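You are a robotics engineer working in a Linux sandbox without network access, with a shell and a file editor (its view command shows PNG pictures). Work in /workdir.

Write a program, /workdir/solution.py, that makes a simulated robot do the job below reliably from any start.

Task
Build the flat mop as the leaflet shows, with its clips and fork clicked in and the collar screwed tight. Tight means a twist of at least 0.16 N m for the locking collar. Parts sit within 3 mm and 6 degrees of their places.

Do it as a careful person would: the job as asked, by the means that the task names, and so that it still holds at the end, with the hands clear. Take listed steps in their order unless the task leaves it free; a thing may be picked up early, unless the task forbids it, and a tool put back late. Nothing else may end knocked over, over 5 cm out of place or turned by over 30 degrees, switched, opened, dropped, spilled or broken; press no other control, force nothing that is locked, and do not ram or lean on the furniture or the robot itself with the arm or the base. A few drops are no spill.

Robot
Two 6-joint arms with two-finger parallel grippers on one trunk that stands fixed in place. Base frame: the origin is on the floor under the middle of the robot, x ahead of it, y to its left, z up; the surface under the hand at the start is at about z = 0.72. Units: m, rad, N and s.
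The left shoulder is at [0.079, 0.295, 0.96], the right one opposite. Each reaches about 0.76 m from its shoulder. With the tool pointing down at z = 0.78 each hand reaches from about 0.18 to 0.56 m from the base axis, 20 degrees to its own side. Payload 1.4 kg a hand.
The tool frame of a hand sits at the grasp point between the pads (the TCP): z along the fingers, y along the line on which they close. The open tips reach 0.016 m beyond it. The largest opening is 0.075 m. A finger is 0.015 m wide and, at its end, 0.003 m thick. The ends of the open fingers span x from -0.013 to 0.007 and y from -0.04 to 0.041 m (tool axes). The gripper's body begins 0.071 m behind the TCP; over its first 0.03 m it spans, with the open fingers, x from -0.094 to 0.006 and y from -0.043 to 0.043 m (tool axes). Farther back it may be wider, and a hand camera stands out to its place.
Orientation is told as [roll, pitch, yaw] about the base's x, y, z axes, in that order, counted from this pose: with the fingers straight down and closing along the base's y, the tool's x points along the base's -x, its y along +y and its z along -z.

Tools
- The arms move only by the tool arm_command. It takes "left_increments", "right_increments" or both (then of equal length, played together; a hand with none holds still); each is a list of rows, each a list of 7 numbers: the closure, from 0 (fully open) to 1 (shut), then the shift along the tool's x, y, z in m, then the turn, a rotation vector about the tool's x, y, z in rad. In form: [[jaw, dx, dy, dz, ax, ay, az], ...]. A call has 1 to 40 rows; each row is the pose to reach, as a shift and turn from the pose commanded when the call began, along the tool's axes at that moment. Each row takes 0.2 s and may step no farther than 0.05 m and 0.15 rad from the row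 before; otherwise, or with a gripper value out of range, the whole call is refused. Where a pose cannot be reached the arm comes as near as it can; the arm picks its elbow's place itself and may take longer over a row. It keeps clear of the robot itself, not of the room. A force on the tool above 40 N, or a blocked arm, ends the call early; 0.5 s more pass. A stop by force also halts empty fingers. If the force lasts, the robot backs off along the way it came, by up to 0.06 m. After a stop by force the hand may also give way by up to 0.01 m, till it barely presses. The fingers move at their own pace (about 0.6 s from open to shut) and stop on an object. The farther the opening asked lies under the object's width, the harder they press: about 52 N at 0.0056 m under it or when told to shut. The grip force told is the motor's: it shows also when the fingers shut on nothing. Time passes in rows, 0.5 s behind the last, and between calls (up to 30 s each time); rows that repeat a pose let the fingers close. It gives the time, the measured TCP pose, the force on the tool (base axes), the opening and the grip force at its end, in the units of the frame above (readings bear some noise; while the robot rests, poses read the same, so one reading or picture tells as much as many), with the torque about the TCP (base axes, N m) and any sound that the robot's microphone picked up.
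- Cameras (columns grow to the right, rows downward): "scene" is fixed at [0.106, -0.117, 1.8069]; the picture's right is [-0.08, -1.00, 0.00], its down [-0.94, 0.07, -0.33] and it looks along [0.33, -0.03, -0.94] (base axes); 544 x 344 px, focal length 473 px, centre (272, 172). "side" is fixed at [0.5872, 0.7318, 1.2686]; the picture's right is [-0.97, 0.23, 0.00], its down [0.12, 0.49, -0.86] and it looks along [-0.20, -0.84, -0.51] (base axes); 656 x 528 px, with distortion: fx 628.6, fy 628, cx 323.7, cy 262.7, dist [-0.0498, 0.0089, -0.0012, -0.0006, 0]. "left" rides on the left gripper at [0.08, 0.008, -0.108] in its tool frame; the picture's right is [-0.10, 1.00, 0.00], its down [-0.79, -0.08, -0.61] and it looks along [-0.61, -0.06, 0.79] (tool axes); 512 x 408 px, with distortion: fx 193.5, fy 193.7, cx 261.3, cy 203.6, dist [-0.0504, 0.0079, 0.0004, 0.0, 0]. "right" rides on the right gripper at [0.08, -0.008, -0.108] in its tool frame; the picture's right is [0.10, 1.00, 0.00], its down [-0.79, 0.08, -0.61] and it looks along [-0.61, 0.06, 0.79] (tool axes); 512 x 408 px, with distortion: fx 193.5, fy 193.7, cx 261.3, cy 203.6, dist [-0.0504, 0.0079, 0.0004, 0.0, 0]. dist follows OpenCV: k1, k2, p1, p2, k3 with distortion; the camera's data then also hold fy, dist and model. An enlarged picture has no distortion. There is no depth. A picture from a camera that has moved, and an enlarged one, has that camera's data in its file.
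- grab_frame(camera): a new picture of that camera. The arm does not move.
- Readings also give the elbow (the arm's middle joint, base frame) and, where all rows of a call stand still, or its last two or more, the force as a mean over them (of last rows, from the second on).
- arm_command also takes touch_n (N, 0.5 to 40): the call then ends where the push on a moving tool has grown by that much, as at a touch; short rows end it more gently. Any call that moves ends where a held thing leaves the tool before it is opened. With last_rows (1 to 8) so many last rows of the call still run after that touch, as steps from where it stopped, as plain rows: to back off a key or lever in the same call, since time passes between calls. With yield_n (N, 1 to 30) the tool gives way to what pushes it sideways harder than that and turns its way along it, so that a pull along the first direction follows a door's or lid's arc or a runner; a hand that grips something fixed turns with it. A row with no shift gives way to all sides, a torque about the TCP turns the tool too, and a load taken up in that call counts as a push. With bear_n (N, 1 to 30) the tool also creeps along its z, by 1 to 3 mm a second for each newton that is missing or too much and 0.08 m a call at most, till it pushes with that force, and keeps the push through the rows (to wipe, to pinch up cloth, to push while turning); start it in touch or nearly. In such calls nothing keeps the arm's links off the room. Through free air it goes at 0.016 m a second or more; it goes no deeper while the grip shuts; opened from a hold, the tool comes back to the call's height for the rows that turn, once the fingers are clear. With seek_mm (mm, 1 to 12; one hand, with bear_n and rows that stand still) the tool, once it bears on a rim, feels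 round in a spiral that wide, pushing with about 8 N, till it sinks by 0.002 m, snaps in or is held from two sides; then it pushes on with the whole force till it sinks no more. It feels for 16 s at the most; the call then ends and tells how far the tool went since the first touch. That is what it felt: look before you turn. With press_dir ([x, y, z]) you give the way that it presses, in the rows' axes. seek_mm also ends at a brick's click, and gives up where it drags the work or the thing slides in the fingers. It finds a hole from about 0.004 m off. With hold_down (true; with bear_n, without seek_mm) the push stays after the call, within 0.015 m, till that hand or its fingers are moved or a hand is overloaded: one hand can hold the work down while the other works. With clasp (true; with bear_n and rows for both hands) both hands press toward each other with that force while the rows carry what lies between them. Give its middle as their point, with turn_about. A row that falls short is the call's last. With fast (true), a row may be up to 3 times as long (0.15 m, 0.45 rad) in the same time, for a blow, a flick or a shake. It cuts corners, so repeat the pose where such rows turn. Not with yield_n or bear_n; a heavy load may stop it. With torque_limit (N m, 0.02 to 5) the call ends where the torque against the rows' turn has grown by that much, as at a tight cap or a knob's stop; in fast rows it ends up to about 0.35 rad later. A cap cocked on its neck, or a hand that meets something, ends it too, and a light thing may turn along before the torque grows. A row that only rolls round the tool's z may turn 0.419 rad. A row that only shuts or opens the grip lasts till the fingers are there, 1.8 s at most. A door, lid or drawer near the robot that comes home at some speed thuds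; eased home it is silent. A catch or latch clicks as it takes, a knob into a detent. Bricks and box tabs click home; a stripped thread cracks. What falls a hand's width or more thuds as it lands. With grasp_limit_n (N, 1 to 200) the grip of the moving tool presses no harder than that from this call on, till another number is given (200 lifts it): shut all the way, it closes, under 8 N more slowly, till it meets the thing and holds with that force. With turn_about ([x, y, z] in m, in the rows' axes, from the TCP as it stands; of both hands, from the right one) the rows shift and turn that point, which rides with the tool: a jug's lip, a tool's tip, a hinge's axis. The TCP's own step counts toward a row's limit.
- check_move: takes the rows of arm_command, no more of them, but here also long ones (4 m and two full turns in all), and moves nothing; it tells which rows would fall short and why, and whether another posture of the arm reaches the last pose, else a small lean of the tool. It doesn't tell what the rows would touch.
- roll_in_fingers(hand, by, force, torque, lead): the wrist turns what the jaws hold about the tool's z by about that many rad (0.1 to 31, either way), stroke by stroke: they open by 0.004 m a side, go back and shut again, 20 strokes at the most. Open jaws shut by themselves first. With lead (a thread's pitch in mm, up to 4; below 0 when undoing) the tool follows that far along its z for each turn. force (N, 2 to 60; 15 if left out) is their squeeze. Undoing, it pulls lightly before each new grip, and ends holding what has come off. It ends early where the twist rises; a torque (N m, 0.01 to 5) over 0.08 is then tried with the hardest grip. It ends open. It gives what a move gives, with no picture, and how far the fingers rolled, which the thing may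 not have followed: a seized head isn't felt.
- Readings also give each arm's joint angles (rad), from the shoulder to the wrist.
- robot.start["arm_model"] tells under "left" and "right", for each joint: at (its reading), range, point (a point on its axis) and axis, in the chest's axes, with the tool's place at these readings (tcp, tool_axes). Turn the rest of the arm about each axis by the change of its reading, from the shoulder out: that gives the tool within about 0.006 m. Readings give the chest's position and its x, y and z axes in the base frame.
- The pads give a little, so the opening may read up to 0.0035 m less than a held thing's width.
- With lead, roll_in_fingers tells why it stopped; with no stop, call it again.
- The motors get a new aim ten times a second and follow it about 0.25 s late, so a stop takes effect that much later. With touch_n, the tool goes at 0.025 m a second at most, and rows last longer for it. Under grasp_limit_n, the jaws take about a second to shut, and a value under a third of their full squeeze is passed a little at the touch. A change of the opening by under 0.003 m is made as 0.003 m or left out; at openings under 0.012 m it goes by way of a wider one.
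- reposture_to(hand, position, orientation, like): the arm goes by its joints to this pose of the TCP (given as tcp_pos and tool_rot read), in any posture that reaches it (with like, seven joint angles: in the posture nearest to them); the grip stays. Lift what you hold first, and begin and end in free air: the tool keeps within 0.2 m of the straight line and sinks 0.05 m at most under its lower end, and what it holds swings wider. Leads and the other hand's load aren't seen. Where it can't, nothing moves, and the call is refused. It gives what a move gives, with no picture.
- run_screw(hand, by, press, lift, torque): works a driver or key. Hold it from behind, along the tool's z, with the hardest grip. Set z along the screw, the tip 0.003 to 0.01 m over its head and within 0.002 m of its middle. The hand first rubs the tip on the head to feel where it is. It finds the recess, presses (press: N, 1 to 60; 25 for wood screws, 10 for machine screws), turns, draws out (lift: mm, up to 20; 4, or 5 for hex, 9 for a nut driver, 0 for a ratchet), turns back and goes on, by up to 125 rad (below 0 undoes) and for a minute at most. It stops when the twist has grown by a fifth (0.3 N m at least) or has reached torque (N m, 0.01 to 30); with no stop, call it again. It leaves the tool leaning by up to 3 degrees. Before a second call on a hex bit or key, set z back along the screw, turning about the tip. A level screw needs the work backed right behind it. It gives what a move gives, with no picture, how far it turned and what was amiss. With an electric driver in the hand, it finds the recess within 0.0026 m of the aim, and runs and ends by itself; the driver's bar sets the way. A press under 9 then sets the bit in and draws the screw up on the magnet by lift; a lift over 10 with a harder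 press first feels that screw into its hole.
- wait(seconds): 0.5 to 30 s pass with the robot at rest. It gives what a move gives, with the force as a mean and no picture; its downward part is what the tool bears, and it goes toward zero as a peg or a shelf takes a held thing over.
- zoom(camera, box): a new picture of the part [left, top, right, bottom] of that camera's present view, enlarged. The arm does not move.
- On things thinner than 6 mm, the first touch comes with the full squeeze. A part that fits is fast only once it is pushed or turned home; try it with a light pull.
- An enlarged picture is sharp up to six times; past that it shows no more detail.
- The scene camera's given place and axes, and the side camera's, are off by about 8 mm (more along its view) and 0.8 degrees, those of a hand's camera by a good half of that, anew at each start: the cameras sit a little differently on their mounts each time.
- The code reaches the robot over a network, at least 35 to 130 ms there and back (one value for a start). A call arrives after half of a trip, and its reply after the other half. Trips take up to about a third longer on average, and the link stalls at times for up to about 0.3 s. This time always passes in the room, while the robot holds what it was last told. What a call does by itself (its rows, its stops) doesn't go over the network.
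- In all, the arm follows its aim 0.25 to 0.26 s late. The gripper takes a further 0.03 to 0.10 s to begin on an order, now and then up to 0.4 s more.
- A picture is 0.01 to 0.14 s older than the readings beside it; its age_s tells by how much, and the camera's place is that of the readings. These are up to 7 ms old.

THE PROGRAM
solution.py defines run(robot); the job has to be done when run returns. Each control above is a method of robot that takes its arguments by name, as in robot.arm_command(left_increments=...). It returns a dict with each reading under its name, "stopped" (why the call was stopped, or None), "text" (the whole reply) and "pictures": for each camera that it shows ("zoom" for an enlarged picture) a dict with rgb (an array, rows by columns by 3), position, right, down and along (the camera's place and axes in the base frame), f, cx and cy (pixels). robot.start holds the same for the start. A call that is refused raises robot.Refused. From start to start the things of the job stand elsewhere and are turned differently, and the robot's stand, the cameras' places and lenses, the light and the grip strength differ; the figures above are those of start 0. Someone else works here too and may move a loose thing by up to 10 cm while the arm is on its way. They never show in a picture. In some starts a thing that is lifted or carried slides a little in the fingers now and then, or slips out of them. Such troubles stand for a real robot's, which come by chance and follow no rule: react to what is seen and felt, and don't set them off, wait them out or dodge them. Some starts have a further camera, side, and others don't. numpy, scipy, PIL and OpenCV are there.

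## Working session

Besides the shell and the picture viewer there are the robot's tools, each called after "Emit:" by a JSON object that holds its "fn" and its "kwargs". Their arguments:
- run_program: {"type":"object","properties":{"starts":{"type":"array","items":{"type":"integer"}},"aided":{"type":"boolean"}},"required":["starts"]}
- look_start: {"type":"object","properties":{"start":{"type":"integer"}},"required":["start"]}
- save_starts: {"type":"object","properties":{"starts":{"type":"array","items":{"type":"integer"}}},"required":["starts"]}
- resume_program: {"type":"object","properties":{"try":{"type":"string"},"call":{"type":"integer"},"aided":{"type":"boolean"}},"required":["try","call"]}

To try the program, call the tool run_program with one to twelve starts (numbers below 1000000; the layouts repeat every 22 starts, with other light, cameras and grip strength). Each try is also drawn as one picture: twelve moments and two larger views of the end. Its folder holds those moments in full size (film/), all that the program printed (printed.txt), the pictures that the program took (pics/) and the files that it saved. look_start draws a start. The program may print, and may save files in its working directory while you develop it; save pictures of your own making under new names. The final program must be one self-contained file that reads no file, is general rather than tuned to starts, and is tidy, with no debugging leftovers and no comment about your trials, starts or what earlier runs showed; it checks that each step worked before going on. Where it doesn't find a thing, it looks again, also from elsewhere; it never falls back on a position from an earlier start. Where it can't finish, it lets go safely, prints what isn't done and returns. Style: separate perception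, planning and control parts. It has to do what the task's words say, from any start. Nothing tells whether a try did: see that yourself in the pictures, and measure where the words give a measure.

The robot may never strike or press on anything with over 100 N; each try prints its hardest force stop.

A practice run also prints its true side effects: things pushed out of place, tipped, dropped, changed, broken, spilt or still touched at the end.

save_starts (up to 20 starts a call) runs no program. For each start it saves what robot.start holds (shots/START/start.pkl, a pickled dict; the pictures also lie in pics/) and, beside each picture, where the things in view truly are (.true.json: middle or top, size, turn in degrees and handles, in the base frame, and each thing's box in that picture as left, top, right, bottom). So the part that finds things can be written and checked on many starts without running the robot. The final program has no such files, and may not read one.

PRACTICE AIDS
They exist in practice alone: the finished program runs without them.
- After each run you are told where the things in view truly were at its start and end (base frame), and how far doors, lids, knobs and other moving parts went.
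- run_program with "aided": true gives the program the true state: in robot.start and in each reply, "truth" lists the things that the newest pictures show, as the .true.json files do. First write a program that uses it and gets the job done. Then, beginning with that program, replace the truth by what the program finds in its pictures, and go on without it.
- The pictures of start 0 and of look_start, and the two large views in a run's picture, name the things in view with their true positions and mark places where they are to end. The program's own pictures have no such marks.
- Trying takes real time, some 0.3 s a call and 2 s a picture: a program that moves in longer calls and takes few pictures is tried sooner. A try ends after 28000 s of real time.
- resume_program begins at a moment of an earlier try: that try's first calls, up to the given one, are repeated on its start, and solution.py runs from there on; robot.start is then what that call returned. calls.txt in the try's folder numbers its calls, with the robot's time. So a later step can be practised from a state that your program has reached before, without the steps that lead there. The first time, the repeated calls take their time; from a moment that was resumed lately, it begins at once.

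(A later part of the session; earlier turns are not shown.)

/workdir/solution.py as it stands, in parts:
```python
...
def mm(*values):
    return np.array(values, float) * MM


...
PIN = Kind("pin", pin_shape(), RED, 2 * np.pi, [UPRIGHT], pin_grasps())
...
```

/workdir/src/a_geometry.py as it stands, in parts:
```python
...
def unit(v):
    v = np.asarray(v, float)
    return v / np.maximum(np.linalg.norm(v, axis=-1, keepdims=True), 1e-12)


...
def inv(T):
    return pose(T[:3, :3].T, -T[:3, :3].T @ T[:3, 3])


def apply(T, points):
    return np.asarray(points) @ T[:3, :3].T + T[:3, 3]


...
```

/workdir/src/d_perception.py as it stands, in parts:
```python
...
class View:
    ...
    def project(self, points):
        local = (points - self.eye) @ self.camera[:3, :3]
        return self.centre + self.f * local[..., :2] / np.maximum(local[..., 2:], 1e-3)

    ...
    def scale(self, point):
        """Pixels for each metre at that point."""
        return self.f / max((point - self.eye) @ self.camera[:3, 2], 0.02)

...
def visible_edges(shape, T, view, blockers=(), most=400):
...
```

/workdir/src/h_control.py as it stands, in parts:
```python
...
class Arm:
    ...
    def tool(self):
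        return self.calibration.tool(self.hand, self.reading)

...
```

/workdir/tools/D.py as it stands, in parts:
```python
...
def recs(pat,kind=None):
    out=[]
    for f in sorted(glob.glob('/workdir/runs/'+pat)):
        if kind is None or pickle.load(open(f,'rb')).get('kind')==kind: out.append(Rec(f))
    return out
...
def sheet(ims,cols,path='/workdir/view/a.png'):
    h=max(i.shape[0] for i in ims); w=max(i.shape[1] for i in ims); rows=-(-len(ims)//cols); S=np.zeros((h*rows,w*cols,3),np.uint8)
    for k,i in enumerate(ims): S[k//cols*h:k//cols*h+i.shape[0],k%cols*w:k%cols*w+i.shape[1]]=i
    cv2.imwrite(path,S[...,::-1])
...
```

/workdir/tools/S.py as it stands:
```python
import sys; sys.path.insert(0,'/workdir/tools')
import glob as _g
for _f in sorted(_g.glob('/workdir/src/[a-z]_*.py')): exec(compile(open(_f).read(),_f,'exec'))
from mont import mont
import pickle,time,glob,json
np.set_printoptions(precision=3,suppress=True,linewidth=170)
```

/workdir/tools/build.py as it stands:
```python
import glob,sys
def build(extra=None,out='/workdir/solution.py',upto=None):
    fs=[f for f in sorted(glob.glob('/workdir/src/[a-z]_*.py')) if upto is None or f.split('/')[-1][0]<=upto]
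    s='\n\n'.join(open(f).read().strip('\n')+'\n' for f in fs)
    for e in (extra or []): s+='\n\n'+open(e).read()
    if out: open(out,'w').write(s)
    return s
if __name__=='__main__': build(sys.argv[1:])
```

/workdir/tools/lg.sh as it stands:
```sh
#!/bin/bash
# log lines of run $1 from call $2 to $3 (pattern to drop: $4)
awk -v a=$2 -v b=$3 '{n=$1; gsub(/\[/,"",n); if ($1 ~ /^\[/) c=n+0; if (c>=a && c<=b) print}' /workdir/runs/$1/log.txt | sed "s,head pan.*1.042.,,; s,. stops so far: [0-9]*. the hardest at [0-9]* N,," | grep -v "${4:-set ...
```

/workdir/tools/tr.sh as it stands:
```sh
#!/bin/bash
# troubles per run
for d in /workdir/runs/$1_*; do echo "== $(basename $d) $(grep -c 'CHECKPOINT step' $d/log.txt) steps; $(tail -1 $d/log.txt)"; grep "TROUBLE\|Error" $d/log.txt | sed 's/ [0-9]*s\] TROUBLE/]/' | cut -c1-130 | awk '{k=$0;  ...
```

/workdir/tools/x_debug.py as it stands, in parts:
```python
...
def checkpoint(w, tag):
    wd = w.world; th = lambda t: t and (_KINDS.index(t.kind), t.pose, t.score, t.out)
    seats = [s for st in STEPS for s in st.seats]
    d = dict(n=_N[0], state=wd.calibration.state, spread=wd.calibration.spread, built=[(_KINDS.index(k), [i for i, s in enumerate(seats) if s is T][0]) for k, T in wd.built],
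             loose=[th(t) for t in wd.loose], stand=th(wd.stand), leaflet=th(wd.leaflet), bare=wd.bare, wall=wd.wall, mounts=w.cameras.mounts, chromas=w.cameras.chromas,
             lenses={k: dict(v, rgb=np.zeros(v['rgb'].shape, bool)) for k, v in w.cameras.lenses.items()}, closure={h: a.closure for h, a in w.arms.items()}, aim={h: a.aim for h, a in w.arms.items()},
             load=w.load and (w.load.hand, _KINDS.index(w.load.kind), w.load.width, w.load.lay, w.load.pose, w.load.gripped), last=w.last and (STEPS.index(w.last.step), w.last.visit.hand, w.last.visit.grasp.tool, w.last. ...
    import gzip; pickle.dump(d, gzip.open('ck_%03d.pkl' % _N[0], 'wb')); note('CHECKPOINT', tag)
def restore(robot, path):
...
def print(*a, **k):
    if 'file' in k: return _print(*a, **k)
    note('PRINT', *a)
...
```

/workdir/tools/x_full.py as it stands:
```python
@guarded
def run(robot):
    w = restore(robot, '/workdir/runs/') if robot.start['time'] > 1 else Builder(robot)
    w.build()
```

Emit:
{"fn": "run_program", "kwargs": {"starts": [9,10,11,12,13,14], "aided": true}}

```text
start 9: the program ran to its end; ended at 1390 s after 890 calls; force stops 0; side effects: none; picture: runs/031_start9/film.png
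truly, at the start (base frame, m): mop plate middle [0.349, -0.416, 0.729], turned -74.0 degrees; handle socket middle [0.532, -0.322, 0.759], turned -126.0 degrees; pivot pin middle [0.479, -0.39, 0.728], turned -84.0 degrees; handle tube middle [0.538, -0.509, 0.834], turned -92.0 degrees; cloth clip middle [0.366, -0.18, 0.73], turned 18.0 degrees; cloth clip middle [0.54, -0.169, 0.73], turned 156.0 degrees; cloth clip middle [0.621, -0.262, 0.73], turned 28.0 degrees; cloth clip middle [0.349, -0.102, 0.73], turned 5.0 degrees; swivel fork middle [0.559, 0.054, 0.736], turned -9.0 degrees; locking collar middle [0.589, -0.41, 0.733], turned 11.0 degrees; brown card box right back ear middle [0.422, 0.378, 0.721], turned to 0.0 degrees (shut 90.0, open 0.0); brown card box right lid wing middle [0.432, 0.271, 0.721], turned to 0.0 degrees (shut 90.0, open 0.0); brown card box right side middle [0.422, 0.487, 0.721], turned to 0.0 degrees (shut 90.0, open 0.0); brown card box back wall middle [0.533, 0.378, 0.721], turned to -0.0 degrees (shut 90.0, open 0.0); brown card box lid middle [0.533, 0.274, 0.721], turned to 0.0 degrees (shut 90.0, open 0.0); brown card box middle [0.533, 0.487, 0.721], turned 180.0 degrees
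truly, at the end (base frame, m): mop plate middle [0.35, -0.416, 0.729], turned -75.0 degrees; handle socket middle [0.35, -0.416, 0.783], turned -77.0 degrees; pivot pin middle [0.353, -0.427, 0.762], turned -74.0 degrees; handle tube middle [0.35, -0.416, 0.888], turned -94.0 degrees; cloth clip middle [0.352, -0.513, 0.739], turned 60.0 degrees; cloth clip middle [0.303, -0.33, 0.739], turned -145.0 degrees; cloth clip middle [0.397, -0.501, 0.739], turned -61.0 degrees; cloth clip middle [0.347, -0.318, 0.739], turned -91.0 degrees; swivel fork middle [0.35, -0.416, 0.751], turned -74.0 degrees; locking collar middle [0.35, -0.416, 0.817], turned 148.0 degrees; brown card box right back ear middle [0.422, 0.378, 0.721], turned to 0.0 degrees (shut 90.0, open 0.0); brown card box right lid wing middle [0.432, 0.271, 0.721], turned to 0.0 degrees (shut 90.0, open 0.0); brown card box right side middle [0.422, 0.487, 0.721], turned to 0.0 degrees (shut 90.0, open 0.0); brown card box back wall middle [0.533, 0.378, 0.721], turned to -0.0 degrees (shut 90.0, open 0.0); brown card box right front ear middle [0.422, 0.597, 0.721], turned to -0.0 degrees (shut 90.0, open 0.0); brown card box lid middle [0.533, 0.274, 0.721], turned to 0.0 degrees (shut 90.0, open 0.0)
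truly, parts that move: brown card box right back ear turns from 90 (shut) to 0 (open) degrees: 0 at the start, 0 to 0 on the way, 0 at the end; brown card box right lid wing turns from 90 (shut) to 0 (open) degrees: 0 at the start, 0 to 0 on the way, 0 at the end; brown card box right side turns from 90 (shut) to 0 (open) degrees: 0 at the start, 0 to 0 on the way, 0 at the end; brown card box back wall turns from 90 (shut) to 0 (open) degrees: -0 at the start, -0 to -0 on the way, -0 at the end; brown card box lid turns from 90 (shut) to 0 (open) degrees: 0 at the start, 0 to 0 on the way, 0 at the end; brown card box right front ear turns from 90 (shut) to 0 (open) degrees: -0 at the start, -0 to -0 on the way, -0 at the end; brown card box lid flap turns from 90 (shut) to 0 (open) degrees: 0 at the start, 0 to 0 on the way, 0 at the end; brown card box left lid wing turns from 90 (shut) to 0 (open) degrees: 0 at the start, 0 to 0 on the way, 0 at the end

start 10: the program ran to its end; ended at 2160 s after 1227 calls; force stops 1, the hardest at 40 N; side effects: none; picture: runs/031_start10/film.png
truly, at the start (base frame, m): mop plate middle [0.434, -0.162, 0.729], turned 30.0 degrees; handle socket middle [0.457, -0.32, 0.759], turned 105.0 degrees; pivot pin middle [0.716, -0.194, 0.728], turned 158.0 degrees; handle tube middle [0.549, -0.399, 0.834], turned -110.0 degrees; cloth clip middle [0.499, 0.085, 0.73], turned -88.0 degrees; cloth clip middle [0.441, 0.045, 0.73], turned -83.0 degrees; cloth clip middle [0.621, -0.092, 0.73], turned 168.0 degrees; cloth clip middle [0.72, 0.083, 0.73], turned 35.0 degrees; swivel fork middle [0.356, 0.121, 0.736], turned 83.0 degrees; locking collar middle [0.31, -0.406, 0.733], turned 99.0 degrees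; handle stand middle [0.549, -0.399, 0.745], turned -110.0 degrees; brown card box lid flap middle [0.533, 0.275, 0.721], turned to 0.0 degrees (shut 90.0, open 0.0); brown card box right lid wing middle [0.432, 0.371, 0.721], turned to 0.0 degrees (shut 90.0, open 0.0)
truly, at the end (base frame, m): mop plate middle [0.552, -0.124, 0.729], turned 28.0 degrees; handle socket middle [0.552, -0.124, 0.783], turned -157.0 degrees; pivot pin middle [0.537, -0.131, 0.761], turned -154.0 degrees; handle tube middle [0.552, -0.124, 0.888], turned -98.0 degrees; cloth clip middle [0.457, -0.148, 0.739], turned -102.0 degrees; cloth clip middle [0.647, -0.101, 0.739], turned 21.0 degrees; cloth clip middle [0.478, -0.188, 0.739], turned -127.0 degrees; cloth clip middle [0.625, -0.06, 0.739], turned -55.0 degrees; swivel fork middle [0.552, -0.124, 0.751], turned 26.0 degrees; locking collar middle [0.552, -0.124, 0.817], turned 165.0 degrees; brown card box right lid wing middle [0.432, 0.371, 0.721], turned to 0.0 degrees (shut 90.0, open 0.0); brown card box right back ear middle [0.422, 0.478, 0.721], turned to 0.0 degrees (shut 90.0, open 0.0); brown card box right side middle [0.422, 0.587, 0.721], turned to 0.0 degrees (shut 90.0, open 0.0); brown card box lid middle [0.533, 0.374, 0.721], turned to 0.0 degrees (shut 90.0, open 0.0); handle stand middle [0.548, -0.399, 0.745], turned -110.0 degrees; brown card box lid flap middle [0.533, 0.275, 0.721], turned to 0.0 degrees (shut 90.0, open 0.0)
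truly, parts that move: brown card box lid flap turns from 90 (shut) to 0 (open) degrees: 0 at the start, 0 to 0 on the way, 0 at the end; brown card box right lid wing turns from 90 (shut) to 0 (open) degrees: 0 at the start, 0 to 0 on the way, 0 at the end; brown card box right back ear turns from 90 (shut) to 0 (open) degrees: 0 at the start, 0 to 0 on the way, 0 at the end; brown card box right side turns from 90 (shut) to 0 (open) degrees: 0 at the start, 0 to 0 on the way, 0 at the end; brown card box lid turns from 90 (shut) to 0 (open) degrees: 0 at the start, 0 to 0 on the way, 0 at the end; brown card box left lid wing turns from 90 (shut) to 0 (open) degrees: 0 at the start, 0 to 0 on the way, 0 at the end; brown card box back wall turns from 90 (shut) to 0 (open) degrees: -0 at the start, -0 to -0 on the way, -0 at the end; brown card box left back ear turns from 90 (shut) to 0 (open) degrees: 0 at the start, 0 to 0 on the way, 0 at the end

start 11: the program ran to its end; ended at 1478 s after 889 calls; force stops 0; side effects: none; picture: runs/031_start11/film.png
truly, at the start (base frame, m): mop plate middle [0.487, -0.126, 0.729], turned 3.0 degrees; handle socket middle [0.414, -0.275, 0.759], turned 55.0 degrees; pivot pin middle [0.487, -0.262, 0.728], turned 123.0 degrees; handle tube middle [0.532, -0.391, 0.834], turned -70.0 degrees; cloth clip middle [0.533, -0.023, 0.73], turned -131.0 degrees; cloth clip middle [0.455, 0.165, 0.73], turned -172.0 degrees; cloth clip middle [0.455, -0.004, 0.73], turned -124.0 degrees; cloth clip middle [0.71, 0.095, 0.73], turned 50.0 degrees; swivel fork middle [0.63, 0.086, 0.736], turned 49.0 degrees; locking collar middle [0.295, -0.412, 0.733], turned 42.0 degrees; handle stand middle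 [0.532, -0.391, 0.745], turned -70.0 degrees; brown card box lid flap middle [0.533, 0.275, 0.721], turned to 0.0 degrees (shut 90.0, open 0.0); brown card box right lid wing middle [0.432, 0.371, 0.721], turned to 0.0 degrees (shut 90.0, open 0.0); brown card box lid middle [0.533, 0.374, 0.721], turned to 0.0 degrees (shut 90.0, open 0.0)
truly, at the end (base frame, m): mop plate middle [0.487, -0.126, 0.729], turned 2.0 degrees; handle socket middle [0.487, -0.126, 0.783], turned -1.0 degrees; pivot pin middle [0.476, -0.126, 0.762], turned -178.0 degrees; handle tube middle [0.487, -0.126, 0.888], turned -45.0 degrees; cloth clip middle [0.392, -0.153, 0.739], turned 20.0 degrees; cloth clip middle [0.581, -0.099, 0.739], turned -32.0 degrees; cloth clip middle [0.582, -0.145, 0.739], turned -163.0 degrees; cloth clip middle [0.391, -0.107, 0.739], turned -36.0 degrees; swivel fork middle [0.487, -0.126, 0.751], turned -178.0 degrees; locking collar middle [0.487, -0.126, 0.817], turned -179.0 degrees; brown card box right lid wing middle [0.432, 0.371, 0.721], turned to 0.0 degrees (shut 90.0, open 0.0); brown card box right back ear middle [0.422, 0.478, 0.721], turned to 0.0 degrees (shut 90.0, open 0.0); handle stand middle [0.532, -0.391, 0.745], turned -70.0 degrees; brown card box right side middle [0.422, 0.587, 0.721], turned to 0.0 degrees (shut 90.0, open 0.0); brown card box lid middle [0.533, 0.374, 0.721], turned to 0.0 degrees (shut 90.0, open 0.0); brown card box lid flap middle [0.533, 0.275, 0.721], turned to 0.0 degrees (shut 90.0, open 0.0)
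truly, parts that move: brown card box lid flap turns from 90 (shut) to 0 (open) degrees: 0 at the start, 0 to 0 on the way, 0 at the end; brown card box right lid wing turns from 90 (shut) to 0 (open) degrees: 0 at the start, 0 to 0 on the way, 0 at the end; brown card box lid turns from 90 (shut) to 0 (open) degrees: 0 at the start, 0 to 0 on the way, 0 at the end; brown card box right back ear turns from 90 (shut) to 0 (open) degrees: 0 at the start, 0 to 0 on the way, 0 at the end; brown card box right side turns from 90 (shut) to 0 (open) degrees: 0 at the start, 0 to 0 on the way, 0 at the end; brown card box left lid wing turns from 90 (shut) to 0 (open) degrees: 0 at the start, 0 to 0 on the way, 0 at the end; brown card box left back ear turns from 90 (shut) to 0 (open) degrees: 0 at the start, 0 to 0 on the way, 0 at the end; brown card box back wall turns from 90 (shut) to 0 (open) degrees: -0 at the start, -0 to -0 on the way, -0 at the end

start 12: the program ran to its end; ended at 507 s after 345 calls; force stops 0; side effects: fm clip2 is still touched; picture: runs/031_start12/film.png
truly, at the start (base frame, m): mop plate middle [0.373, 0.055, 0.729], turned 75.0 degrees; handle socket middle [0.576, -0.121, 0.759], turned -88.0 degrees; pivot pin middle [0.543, -0.319, 0.728], turned -37.0 degrees; handle tube middle [0.602, -0.198, 0.834], turned -77.0 degrees; cloth clip middle [0.539, 0.019, 0.73], turned 41.0 degrees; cloth clip middle [0.524, 0.306, 0.73], turned 4.0 degrees; cloth clip middle [0.733, 0.169, 0.73], turned -70.0 degrees; cloth clip middle [0.47, 0.306, 0.73], turned 158.0 degrees; swivel fork middle [0.313, 0.282, 0.736], turned -175.0 degrees; locking collar middle [0.37, -0.148, 0.733], turned 111.0 degrees; handle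 stand middle [0.602, -0.198, 0.745], turned -77.0 degrees
truly, at the end (base frame, m): mop plate middle [0.375, 0.05, 0.729], turned 76.0 degrees; handle socket middle [0.576, -0.121, 0.759], turned -88.0 degrees; pivot pin middle [0.543, -0.319, 0.728], turned -37.0 degrees; handle tube middle [0.602, -0.198, 0.834], turned -77.0 degrees; cloth clip middle [0.539, 0.019, 0.73], turned 41.0 degrees; cloth clip middle [0.376, 0.148, 0.739], turned 178.0 degrees; cloth clip middle [0.231, 0.362, 1.005], turned -36.0 degrees; cloth clip middle [0.47, 0.306, 0.73], turned 158.0 degrees; swivel fork middle [0.313, 0.282, 0.736], turned -175.0 degrees; locking collar middle [0.37, -0.148, 0.733], turned 111.0 degrees; brown card box right lid wing middle [0.482, 0.521, 0.721], turned to 0.0 degrees (shut 90.0, open 0.0)
truly, parts that move: brown card box right lid wing turns from 90 (shut) to 0 (open) degrees: 0 at the start, 0 to 0 on the way, 0 at the end; brown card box lid flap turns from 90 (shut) to 0 (open) degrees: 0 at the start, 0 to 0 on the way, 0 at the end; brown card box lid turns from 90 (shut) to 0 (open) degrees: 0 at the start, 0 to 0 on the way, 0 at the end; brown card box left lid wing turns from 90 (shut) to 0 (open) degrees: 0 at the start, 0 to 0 on the way, 0 at the end; brown card box back wall turns from 90 (shut) to 0 (open) degrees: -0 at the start, -0 to -0 on the way, -0 at the end; brown card box right back ear turns from 90 (shut) to 0 (open) degrees: 0 at the start, 0 to 0 on the way, 0 at the end; brown card box left back ear turns from 90 (shut) to 0 (open) degrees: 0 at the start, 0 to 0 on the way, 0 at the end

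start 13: the program ran to its end; ended at 1358 s after 791 calls; force stops 0; side effects: none; picture: runs/031_start13/film.png
truly, at the start (base frame, m): mop plate middle [0.402, -0.19, 0.729], turned -93.0 degrees; handle socket middle [0.576, -0.238, 0.759], turned 36.0 degrees; pivot pin middle [0.584, -0.079, 0.728], turned 1.0 degrees; handle tube middle [0.488, -0.466, 0.834], turned -112.0 degrees; cloth clip middle [0.488, 0.098, 0.73], turned -113.0 degrees; cloth clip middle [0.498, 0.015, 0.73], turned 145.0 degrees; cloth clip middle [0.465, 0.154, 0.73], turned -157.0 degrees; cloth clip middle [0.411, -0.009, 0.73], turned 130.0 degrees; swivel fork middle [0.291, 0.109, 0.736], turned -96.0 degrees; locking collar middle [0.46, -0.382, 0.733], turned -95.0 degrees; brown card box right lid wing middle [0.432, 0.321, 0.721], turned to 0.0 degrees (shut 90.0, open 0.0); brown card box lid flap middle [0.533, 0.225, 0.721], turned to 0.0 degrees (shut 90.0, open 0.0); brown card box lid middle [0.533, 0.324, 0.721], turned to 0.0 degrees (shut 90.0, open 0.0); brown card box right back ear middle [0.422, 0.428, 0.721], turned to 0.0 degrees (shut 90.0, open 0.0); brown card box back wall middle [0.533, 0.428, 0.721], turned to -0.0 degrees (shut 90.0, open 0.0); brown card box left lid wing middle [0.634, 0.321, 0.721], turned to 0.0 degrees (shut 90.0, open 0.0)
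truly, at the end (base frame, m): mop plate middle [0.399, -0.188, 0.729], turned -93.0 degrees; handle socket middle [0.399, -0.188, 0.783], turned 83.0 degrees; pivot pin middle [0.398, -0.2, 0.762], turned -94.0 degrees; handle tube middle [0.399, -0.188, 0.888], turned 145.0 degrees; cloth clip middle [0.417, -0.284, 0.739], turned -164.0 degrees; cloth clip middle [0.381, -0.092, 0.739], turned 124.0 degrees; cloth clip middle [0.427, -0.094, 0.739], turned -134.0 degrees; cloth clip middle [0.371, -0.282, 0.739], turned -78.0 degrees; swivel fork middle [0.399, -0.188, 0.751], turned 86.0 degrees; locking collar middle [0.399, -0.188, 0.817], turned -151.0 degrees; brown card box right back ear middle [0.422, 0.428, 0.721], turned to 0.0 degrees (shut 90.0, open 0.0); brown card box right lid wing middle [0.432, 0.321, 0.721], turned to 0.0 degrees (shut 90.0, open 0.0); brown card box right side middle [0.422, 0.537, 0.721], turned to 0.0 degrees (shut 90.0, open 0.0); handle stand middle [0.489, -0.467, 0.745], turned -113.0 degrees; brown card box lid middle [0.533, 0.324, 0.721], turned to 0.0 degrees (shut 90.0, open 0.0); brown card box back wall middle [0.533, 0.428, 0.721], turned to -0.0 degrees (shut 90.0, open 0.0)
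truly, parts that move: brown card box right lid wing turns from 90 (shut) to 0 (open) degrees: 0 at the start, 0 to 0 on the way, 0 at the end; brown card box lid flap turns from 90 (shut) to 0 (open) degrees: 0 at the start, 0 to 0 on the way, 0 at the end; brown card box lid turns from 90 (shut) to 0 (open) degrees: 0 at the start, 0 to 0 on the way, 0 at the end; brown card box right back ear turns from 90 (shut) to 0 (open) degrees: 0 at the start, 0 to 0 on the way, 0 at the end; brown card box back wall turns from 90 (shut) to 0 (open) degrees: -0 at the start, -0 to -0 on the way, -0 at the end; brown card box left lid wing turns from 90 (shut) to 0 (open) degrees: 0 at the start, 0 to 0 on the way, 0 at the end; brown card box right side turns from 90 (shut) to 0 (open) degrees: 0 at the start, 0 to 0 on the way, 0 at the end

start 14: the program ran to its end; ended at 1358 s after 810 calls; force stops 0; side effects: none; picture: runs/031_start14/film.png
truly, at the start (base frame, m): mop plate middle [0.361, -0.063, 0.729], turned 101.0 degrees; handle socket middle [0.529, -0.49, 0.759], turned -115.0 degrees; pivot pin middle [0.513, -0.134, 0.728], turned -142.0 degrees; handle tube middle [0.581, -0.301, 0.834], turned -69.0 degrees; cloth clip middle [0.527, -0.202, 0.73], turned -1.0 degrees; cloth clip middle [0.624, -0.187, 0.73], turned 148.0 degrees; cloth clip middle [0.322, 0.168, 0.73], turned -55.0 degrees; cloth clip middle [0.701, -0.078, 0.73], turned 152.0 degrees; swivel fork middle [0.628, 0.168, 0.736], turned -105.0 degrees; locking collar middle [0.314, -0.265, 0.733], turned -151.0 degrees; brown card box lid flap middle [0.533, 0.275, 0.721], turned to 0.0 degrees (shut 90.0, open 0.0); brown card box right lid wing middle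 [0.432, 0.371, 0.721], turned to 0.0 degrees (shut 90.0, open 0.0); brown card box lid middle [0.533, 0.374, 0.721], turned to 0.0 degrees (shut 90.0, open 0.0); handle stand middle [0.581, -0.301, 0.745], turned -69.0 degrees
truly, at the end (base frame, m): mop plate middle [0.362, -0.066, 0.729], turned 100.0 degrees; handle socket middle [0.362, -0.066, 0.783], turned -82.0 degrees; pivot pin middle [0.36, -0.055, 0.762], turned 100.0 degrees; handle tube middle [0.362, -0.066, 0.888], turned 180.0 degrees; cloth clip middle [0.323, 0.023, 0.739], turned -6.0 degrees; cloth clip middle [0.402, -0.156, 0.739], turned 180.0 degrees; cloth clip middle [0.368, 0.031, 0.739], turned 7.0 degrees; cloth clip middle [0.357, -0.164, 0.739], turned -156.0 degrees; swivel fork middle [0.362, -0.066, 0.751], turned 101.0 degrees; locking collar middle [0.362, -0.066, 0.817], turned 176.0 degrees; brown card box right lid wing middle [0.432, 0.371, 0.721], turned to 0.0 degrees (shut 90.0, open 0.0); brown card box right back ear middle [0.422, 0.478, 0.721], turned to 0.0 degrees (shut 90.0, open 0.0); brown card box right side middle [0.422, 0.587, 0.721], turned to 0.0 degrees (shut 90.0, open 0.0); brown card box lid middle [0.533, 0.374, 0.721], turned to 0.0 degrees (shut 90.0, open 0.0); brown card box lid flap middle [0.533, 0.275, 0.721], turned to 0.0 degrees (shut 90.0, open 0.0); brown card box back wall middle [0.533, 0.478, 0.721], turned to -0.0 degrees (shut 90.0, open 0.0)
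truly, parts that move: brown card box lid flap turns from 90 (shut) to 0 (open) degrees: 0 at the start, 0 to 0 on the way, 0 at the end; brown card box right lid wing turns from 90 (shut) to 0 (open) degrees: 0 at the start, 0 to 0 on the way, 0 at the end; brown card box lid turns from 90 (shut) to 0 (open) degrees: 0 at the start, 0 to 0 on the way, 0 at the end; brown card box right back ear turns from 90 (shut) to 0 (open) degrees: 0 at the start, 0 to 0 on the way, 0 at the end; brown card box right side turns from 90 (shut) to 0 (open) degrees: 0 at the start, 0 to 0 on the way, 0 at the end; brown card box back wall turns from 90 (shut) to 0 (open) degrees: -0 at the start, -0 to -0 on the way, -0 at the end; brown card box left lid wing turns from 90 (shut) to 0 (open) degrees: 0 at the start, 0 to 0 on the way, 0 at the end; brown card box left back ear turns from 90 (shut) to 0 (open) degrees: 0 at the start, 0 to 0 on the way, 0 at the end
```

```bash
cd /workdir; tools/tr.sh 031 14; grep -h "IN pin\|SEATED pin" runs/031_start{9,11,13,14}/log.txt | sed 's/  */ /g; s/\[ /[/g' | cut -c1-140
```

```text
== 031_start10 12 steps; [1227 112s] END
[110] the plate is not where it was
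[264] no hand can take the clip
[777] the collar does not go in
== 031_start11 9 steps; [889 64s] END

== 031_start12 3 steps; [345 98s] END
[236] the clip does not go in
[249] no way to the seat was found + + + + + + + +
== 031_start13 9 steps; [791 65s] END

== 031_start14 9 steps; [810 67s] END

== 031_start9 10 steps; [890 77s] END
[411] the collar is not where it was
[311 31s] IN pin entered -0.709 of 7.000 [3.26 0.83 0.69]
[329 32s] IN pin entered -0.676 of 7.000 [2.32 1.2 -0. ]
[342 33s] IN pin entered 4.786 of 7.000 [2.17 1.04 0.3 ]
[344 33s] IN pin entered 15.733 of 17.000 [1.59 0.48 0.6 ]
[346 33s] IN pin entered 29.563 of 29.000 [2.07 0.35 1.4 ]
[348 33s] IN pin entered 41.268 of 41.000 [1.76 1.06 1.9 ]
[355 34s] SEATED pin [-0.56 0.31 0.17 -0.36 -0.09 0.22] 0.247 err [4.5 2.3 0.8] true [0.352, -0.426, 0.762] yaw -74.0 tilt 3
[358 34s] SEATED pin [-0.62 0.16 -1.61 -5.73 -2.04 0.49] 0.883 err [4.4 2.9 0.9] true [0.352, -0.426, 0.762] yaw -74.0 tilt 3
[369 35s] SEATED pin [-0.67 0.27 0.2 -0.37 -0.08 0.19] 0.216 err [4.6 2.6 1.1] true [0.352, -0.426, 0.762] yaw -74.0 tilt 3
[372 36s] SEATED pin [0.38 -0.35 -1.16 -1.94 -1.72 0.42] 0.585 err [2.8 3.4 1.7] true [0.352, -0.426, 0.762] yaw -74.0 tilt 3
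[412 36s] IN pin entered 1.133 of 7.000 [3.61 0.25 -2.01]
[427 37s] IN pin entered 0.231 of 7.000 [3.62 0.85 -3.32]
[441 38s] IN pin entered 6.056 of 7.000 [2.6 -0.01 0.7 ]
[443 39s] IN pin entered 17.645 of 17.000 [1.72 0.53 -0.2 ]
[445 39s] IN pin entered 28.770 of 29.000 [1.49 -0.36 0.6 ]
[447 39s] IN pin entered 41.712 of 41.000 [1.16 1.35 -0.4 ]
[454 40s] SEATED pin [-0.78 -0.19 -1.64 -6.09 0.16 0.26] 0.716 err [-5. 2.5 1.4] true [0.475, -0.127, 0.762] yaw -177.0 tilt 6
[465 41s] SEATED pin [-0.92 -0.46 -1.31 1.48 -0.25 -0.78] 0.845 err [-4.7 2.6 1.2] true [0.475, -0.127, 0.762] yaw -177.0 tilt 4
[355 41s] IN pin entered 5.860 of 7.000 [0.85 1.34 0.5 ]
[357 41s] IN pin entered 16.604 of 17.000 [-0.03 0.8 1.1 ]
[359 41s] IN pin entered 26.288 of 29.000 [0.99 0.14 1.6 ]
[361 41s] IN pin entered 39.631 of 41.000 [1.3 -2.56 1.39]
[368 42s] SEATED pin [-1.1 0.43 -2.14 -1.29 -1.22 -0.92] 0.859 err [3.8 2.3 1.3] true [0.4, -0.198, 0.762] yaw -93.0 tilt 7
[322 39s] IN pin entered 7.414 of 7.000 [1.43 -1.59 0. ]
[324 39s] IN pin entered 16.707 of 17.000 [2.06 -2.02 0.29]
[326 39s] IN pin entered 28.559 of 29.000 [0.73 -0.45 0.3 ]
[328 39s] IN pin entered 40.635 of 41.000 [1.57 -0.81 0.7 ]
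[335 40s] SEATED pin [-0.51 0.18 0.09 -0.05 -0.04 0.14] 0.179 err [-0.3 -0.4 0.9] true [0.359, -0.052, 0.762] yaw 101.0 tilt 4
[339 40s] SEATED pin [-0.58 -0.64 -0.05 4.11 -0.15 -0.05] 0.928 err [-3. -3. 1.2] true [0.359, -0.052, 0.762] yaw 101.0 tilt 4
[353 41s] SEATED pin [-0.53 -0.7 -1.3 -2.82 -1. 0.34] 0.308 err [-0.9 0. 1.2] true [0.359, -0.053, 0.762] yaw 101.0 tilt 4
[356 41s] SEATED pin [0.07 -0.35 -1.23 2.16 -1.75 0.72] 0.799 err [-0.9 -0.2 1.4] true [0.359, -0.053, 0.762] yaw 101.0 tilt 4
```

```bash
cd /workdir; P="settle\|cmd .*| $\|CHECKP\|PRINT\|search\|found\|slid?"; tools/lg.sh 031_start9 296 342 "$P" 130 | grep -v "plate 0\|pick miss"; echo; tools/lg.sh 031_start11 395 441 "$P" 130| grep -v "plate 0\|pick miss"
```

```text
[299] load 0.94 0.96 n108 [0.17 -0.21 -0.38 0.01 -0.03 -0.36] err [4.6 0.1 0.9] true [0.477, -0.39, 0.751] yaw -83.0 tilt 0
[299] plan r11 cost 0.076 at [0.36 -0.45 0.77] spare 192
[302] load 0.99 0.92 n73 [-0.29 -0.1 0.05 0.01 -0.02 -0.13] err [5.4 1.3 -0.7] true [0.365, -0.48, 0.76] yaw -75.0 tilt 1
[303] line 0 [-5.83 1.43 -3.06] [-0.65 -0.52 0.48]
[308] load 0.94 0.91 n56 [-0.28 -0.11 0.06 0.07 -0.02 -0.04] err [4.6 1.5 -0.3] true [0.366, -0.473, 0.763] yaw -74.0 tilt 1
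[309] line 1 [0.92 -0.5 -0.07] [-0.15 -0. 0.12]
[311] IN pin entered -0.709 of 7.000 [3.26 0.83 0.69]
[316] load 0.98 0.92 n76 [-0.42 -0.06 0.23 -0.05 -0.03 -0.17] err [5. 1. -0.3] true [0.365, -0.48, 0.76] yaw -74.0 tilt 1
[317] line 0 [-5.93 2.28 -3.1] [-0.61 -0.39 -0.15]
[322] load 0.96 0.92 n58 [-0.28 -0.1 0.08 0.06 -0.01 -0.05] err [4.9 0.7 -1.1] true [0.365, -0.473, 0.764] yaw -74.0 tilt 1
[323] line 1 [0.61 0.32 0.11] [-0.11 -0.05 0.17]
[323] hop [1.1 0.]
[329] IN pin entered -0.676 of 7.000 [2.32 1.2 -0.]
[334] load 0.98 0.92 n75 [-0.43 -0.03 0.22 -0.06 -0.04 -0.17] err [5. 0.5 -1.1] true [0.365, -0.479, 0.761] yaw -74.0 tilt 1
[335] line 0 [-5.54 2.36 -2.54] [-0.61 -0.19 -0.17]
[338] load 0.96 0.91 n56 [-0.32 -0.12 0.09 0.06 -0.01 -0.02] err [4.9 0.5 -0.3] true [0.365, -0.472, 0.763] yaw -74.0 tilt 1
[339] line 1 [1.31 0.04 -0.13] [-0.23 -0.16 0.3]
[339] hop [-1.1 0.]
[342] IN pin entered 4.786 of 7.000 [2.17 1.04 0.3]

[396] thing 0.95 0.90 n106 pin err [-5.2 -0.1 0.2] true [0.487, -0.262, 0.728] yaw 123.0 tilt 0 yaw -57.0
[403] load 0.95 0.71 n72 [-0.12 -0.04 0.35 0.08 0.07 0.01] err [-5. 0.5 0.] true [0.483, -0.264, 0.751] yaw 123.0 tilt 1
[403] plan r26 cost 1.136 at [0.44 -0.13 0.77] spare 177
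[406] load 0.93 0.58 n72 [-0.12 -0.02 0.5 0.07 0.02 -0.18] err [-5.2 1.3 -0.9] true [0.418, -0.128, 0.765] yaw -177.0 tilt 0
[407] line 0 [-8.06 1.97 2.46] [-0.09 0.27 -0.36]
[409] load 0.86 0.63 n71 [-0.1 0.01 0.48 0.05 0.05 -0.11] err [-4.7 0.3 0.2] true [0.426, -0.128, 0.762] yaw -178.0 tilt 1
[410] line 1 [0.21 0.44 -0.12] [-0.03 -0.07 0.31]
[412] IN pin entered 1.133 of 7.000 [3.61 0.25 -2.01]
[417] load 0.91 0.60 n71 [-0.24 0. 0.75 0.08 -0.05 -0.21] err [-4.9 0.5 -0.] true [0.418, -0.127, 0.764] yaw -177.0 tilt 0
[418] line 0 [-7.63 2.09 1.9] [-0.23 0.1 0.05]
[421] load 0.85 0.58 n71 [-0.12 0.07 0.55 0.01 -0. -0.07] err [-5. 0.5 0.1] true [0.426, -0.129, 0.762] yaw -177.0 tilt 1
[422] line 1 [0.08 -0.14 0.13] [-0.01 0.22 0.17]
[422] hop [1.1 0.]
[427] IN pin entered 0.231 of 7.000 [3.62 0.85 -3.32]
[432] load 0.90 0.57 n71 [-0.11 -0. 0.53 0.07 -0.02 -0.19] err [-4.8 0.1 0.4] true [0.418, -0.126, 0.764] yaw -177.0 tilt 0
[433] line 0 [-7.82 2.89 2.34] [-0.27 0.38 -0.2]
[437] load 0.85 0.58 n71 [-0.12 0.04 0.55 0.05 -0.02 -0.12] err [-5.6 -0.2 0.1] true [0.427, -0.128, 0.762] yaw -177.0 tilt 1
[438] line 1 [0.61 0.56 -0.21] [-0.07 0.1 -0.22]
[438] hop [-1.1 0.]
[441] IN pin entered 6.056 of 7.000 [2.6 -0.01 0.7]
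```

```bash
cd /workdir; grep "CHECKPOINT\|plan " runs/031_start10/log.txt | sed 's/ [0-9]*s\]/]/; s/CHECKPOINT//; s/cost.*//' | tr '\n' ' ' | cut -c1-1800; echo; grep "fit_plate\| plate 0\| plate 1" runs/031_start10/log.txt | sed 's/.*\(\[[0-9]*\) [0-9]*s\].*true \(\[[^]]*\]\) yaw \([-0-9.]*\).*/\1] \2 \3/' | awk '{k=$2 $3; if (k!=p) print; p=k}' | tr '\n' ' '
```

```text
[69]  step 0 [69] plan r29,r29  [83] plan r30,r0,r0  [92] plan r0,r0  [105] plan r0  [105]  holding [110]  trouble [140]  step 0 [140] plan r0  [140]  holding [159]  step 1 [159] plan r-22,r-22  [172] plan r-22  [172]  holding [201]  step 2 [201] plan r-22,r-22  [213] plan r-22  [213]  holding [261]  step 3 [264]  trouble [294]  step 3 [294] plan l52,l52  [308] plan l52,r26,r26  [317] plan r25,r26  [330] plan r26  [330]  holding [381]  step 4 [381] plan l0,l0,r52,r-37  [396] plan l0,r52,r-37  [406] plan r49,r-41  [420] plan r-41  [420]  holding [438]  step 5 [438] plan r0,r0  [451] plan r0  [451]  holding [469]  step 6 [469] plan r37,r37  [483] plan r54  [483]  holding [569]  step 7 [569] plan r-22,r-22  [582] plan r-22  [582]  holding [604]  step 8 [604] plan r0,r0,r-48,r-48  [608] plan r0,r0,r-48,r-48  [620] plan r1,r-48,r-48  [629] plan r-48,r-48  [643] plan r-48  [643]  holding [777]  trouble [793]  step 8 [793] plan r-48  [793]  holding [893]  screw 

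[4 1s]   plate 0.99 0.99 n286  [8] [0.434, -0.162, 0.729] 30.0 [43 5s]   plate 0.99 0.99 n286  [45] [0.434, -0.162, 0.729] 30.0 [110] [0.53, -0.133, 0.729] 30.0 [114 17s]   plate 0.98 0.99 n286  [116] [0.53, -0.133, 0.729] 30.0 [268 42s]   plate 0.82 0.90 n286  [270] [0.53, -0.133, 0.729] 30.0 [355] [0.529, -0.133, 0.729] 30.0 [368] [0.532, -0.133, 0.729] 29.0 [437] [0.532, -0.131, 0.729] 28.0 [497] [0.539, -0.127, 0.729] 28.0 [518] [0.546, -0.124, 0.729] 28.0 [544] [0.549, -0.123, 0.729] 29.0 [556] [0.551, -0.123, 0.729] 29.0 [734] [0.551, -0.124, 0.729] 29.0 [783 102s]   plate 0.64 0.65 n308  [785] [0.551, -0.124, 0.729] 29.0 [1019] [0.552, -0.124, 0.729] 29.0 [1082] [0.55, -0.124, 0.729] 28.0 [1112] [0.551, -0.124, 0.729] 28.0 [1205] [0.552, -0.124, 0.729] 28.0 
```

```bash
cd /workdir; cat > /tmp/a.py <<'E'
from D import *
ims=[]
for run,n in (('031_start9',309),('031_start11',410),('031_start11',438)):
    r=recs('%s/rec/%03d_load.pkl'%(run,n-1))[0]; v=r.view
    tip=apply(r.tool@r.result,mm(46,0,0)); uv=v.project(tip); s=v.scale(tip)
    a=cv2.imread('/workdir/runs/%s/fit_%03d_plate.jpg'%(run,n))[...,::-1]
    k=14000/s; M=np.array([[k,0,260-k*uv[0]],[0,k,260-k*uv[1]]])
    im=cv2.warpAffine(a,M,(520,520),flags=cv2.INTER_CUBIC)
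    e=visible_edges(PIN.shape,r.tool@r.result,v)
    for p in e.uv: cv2.circle(im,tuple(int(x) for x in M@np.r_[p,1]),2,(0,0,255),-1)
    d=unit(apply(inv(r.tool@r.result),v.eye)-mm(46,0,0))
    print(run, 'hop dir z', np.cross(r.tool[:3,1],(r.tool@r.result)[:3,0])[2].round(2))
    cv2.putText(im,'%s %s'%(run,d.round(2)),(4,20),0,0.6,(255,255,0),2); ims.append(im)
for run,n in (('031_start9',311),('031_start11',412),('031_start11',441)):
    ims.append(cv2.resize(cv2.imread('/workdir/runs/%s/fit_%03d_plate.jpg'%(run,n))[...,::-1],(520,416)))
sheet(ims,3)
E
tools/py /tmp/a.py; P="cmd .*| $\|CHECKP\|PRINT\|search\|found";  tools/lg.sh 031_start9 304 311 "$P" 130|grep settle;  tools/lg.sh 031_start9 323 329 "$P" 130 |grep settle; tools/lg.sh 031_start9 339 342 "$P" 130 | grep settle
```

```text
031_start9 hop dir z 1.0
031_start11 hop dir z -1.0
031_start11 hop dir z -1.0
[304] settle [0.29 -0.01 1.47]
[305] settle [-0.88 -0.37 0.44]
[306] settle [-0.69 0.41 -0.55]
[307] settle [0.21 1.06 0.03]
[324] settle [0.12 -0.53 0.65]
[325] settle [0.21 -0.31 0.91]
[326] settle [-0.91 0.19 -0.81]
[327] settle [-0.29 0.6 -0.68]
[340] settle [-0.3 -0.2 -0.2]
```

View /workdir/view/a.png

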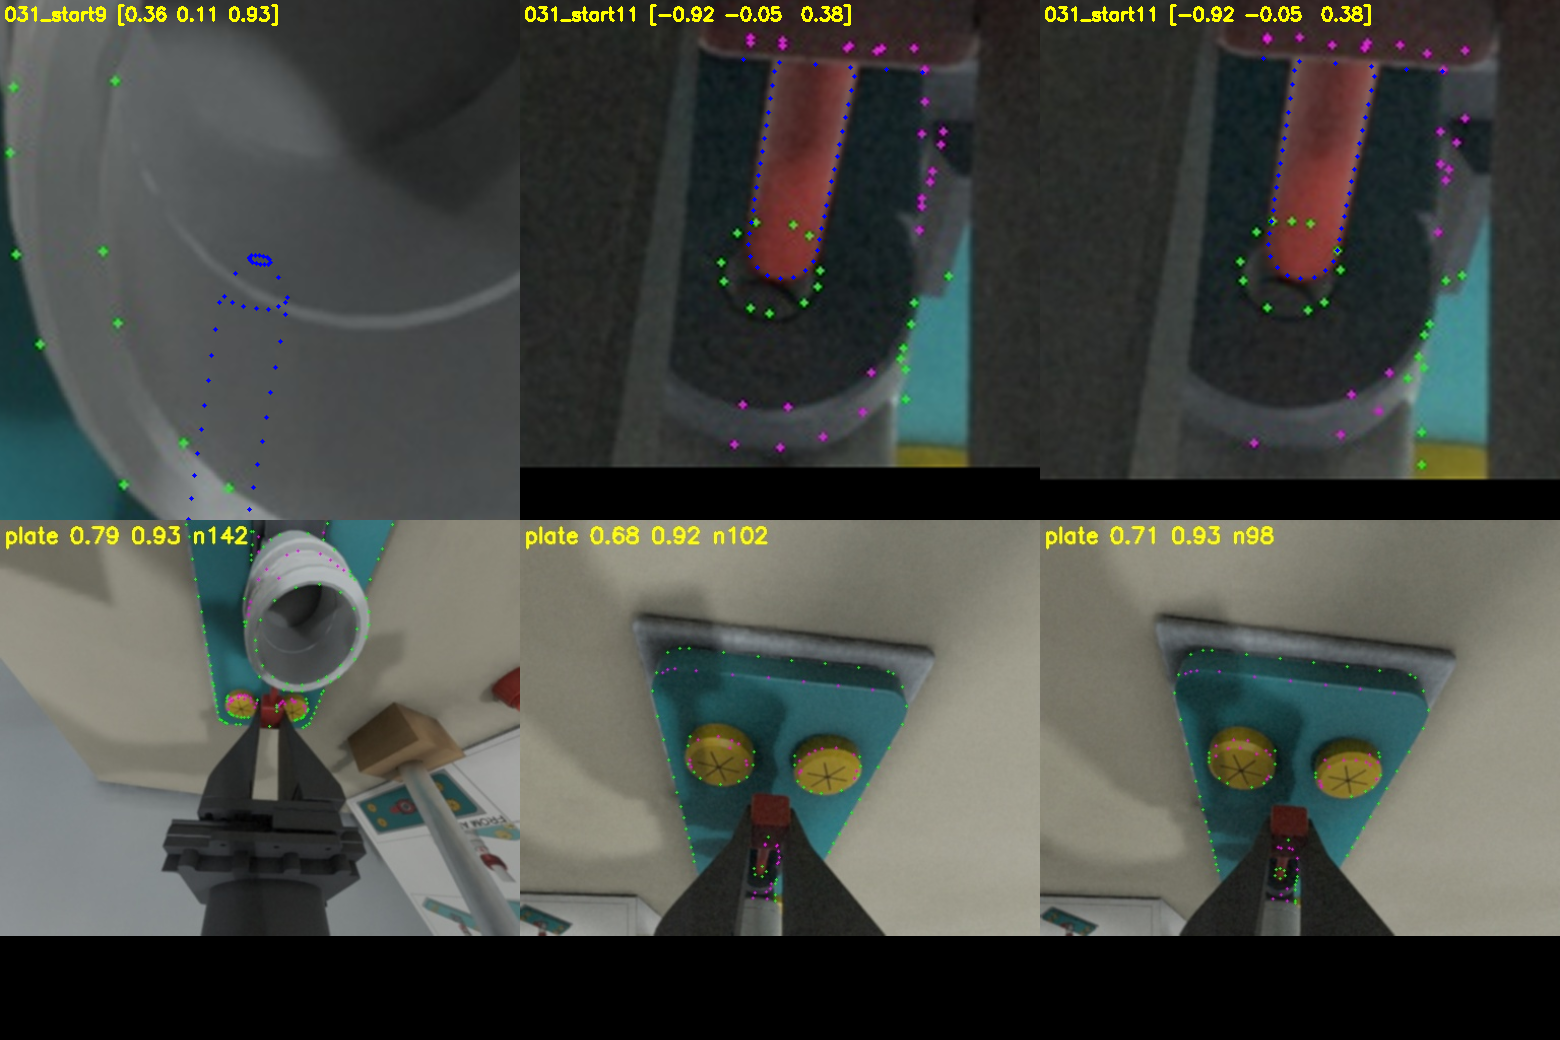

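```bash
cd /workdir; ls; wc -l src/*; ls runs 2>/dev/null | tail -20; cat tools/lg.sh; cat tools/tr.sh; cat tools/mk.sh
```

```text
exp.py
pics
runs
shots
solution.py
src
src_bak_025
src_bak_030
start0
tools
view
   204 src/a_geometry.py
    62 src/b_kinematics.py
   303 src/c_models.py
   279 src/d_perception.py
    70 src/e_calibration.py
   160 src/e_search.py
   240 src/e_vision.py
   145 src/f_planning.py
   226 src/g_transfer.py
   166 src/h_control.py
   233 src/i_worker.py
   272 src/j_fitter.py
    87 src/k_screw.py
   126 src/l_main.py
  2573 total
025_start2
025_start3
025_start4
025_start5
025_start6
026_start2
026_start6
027_start10
027_start7
027_start8
027_start9
028_start10
029_start10
030_start8
031_start10
031_start11
031_start12
031_start13
031_start14
031_start9
#!/bin/bash
# log lines of run $1 from call $2 to $3 (pattern to drop: $4)
awk -v a=$2 -v b=$3 '{n=$1; gsub(/\[/,"",n); if ($1 ~ /^\[/) c=n+0; if (c>=a && c<=b) print}' /workdir/runs/$1/log.txt | sed "s,head pan.*1.042.,,; s,. stops so far: [0-9]*. the hardest at [0-9]* N,," | grep -v "${4:-settle\|cmd .*| $\|CHECKPOINT\|PRINT}" | sed 's/ [0-9]*s\]/]/; s/  */ /g; s/\[ /[/g; s/ \]/]/g' | cut -c1-${5:-175}
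#!/bin/bash
# troubles per run
for d in /workdir/runs/$1_*; do echo "== $(basename $d) $(grep -c 'CHECKPOINT step' $d/log.txt) steps; $(tail -1 $d/log.txt)"; grep "TROUBLE\|Error" $d/log.txt | sed 's/ [0-9]*s\] TROUBLE/]/' | cut -c1-130 | awk '{k=$0; sub(/^\[[0-9]*\] /,"",k); if (k!=p) printf "%s%s", (NR>1?"\n":""), $0; else printf " +"; p=k} END {print ""}' | head -${2:-8}; done
#!/bin/bash
# tools/mk.sh [checkpoint]  -> debug build
cd /workdir
cat > tools/x_full.py <<F
@guarded
def run(robot):
    w = restore(robot, '/workdir/runs/$1') if robot.start['time'] > 1 else Builder(robot)
    ${2:-w.build()}
F
python tools/build.py tools/x_debug.py tools/x_full.py
cd /tmp && python -c "
import sys; sys.path.insert(0,'/workdir'); import solution"
```

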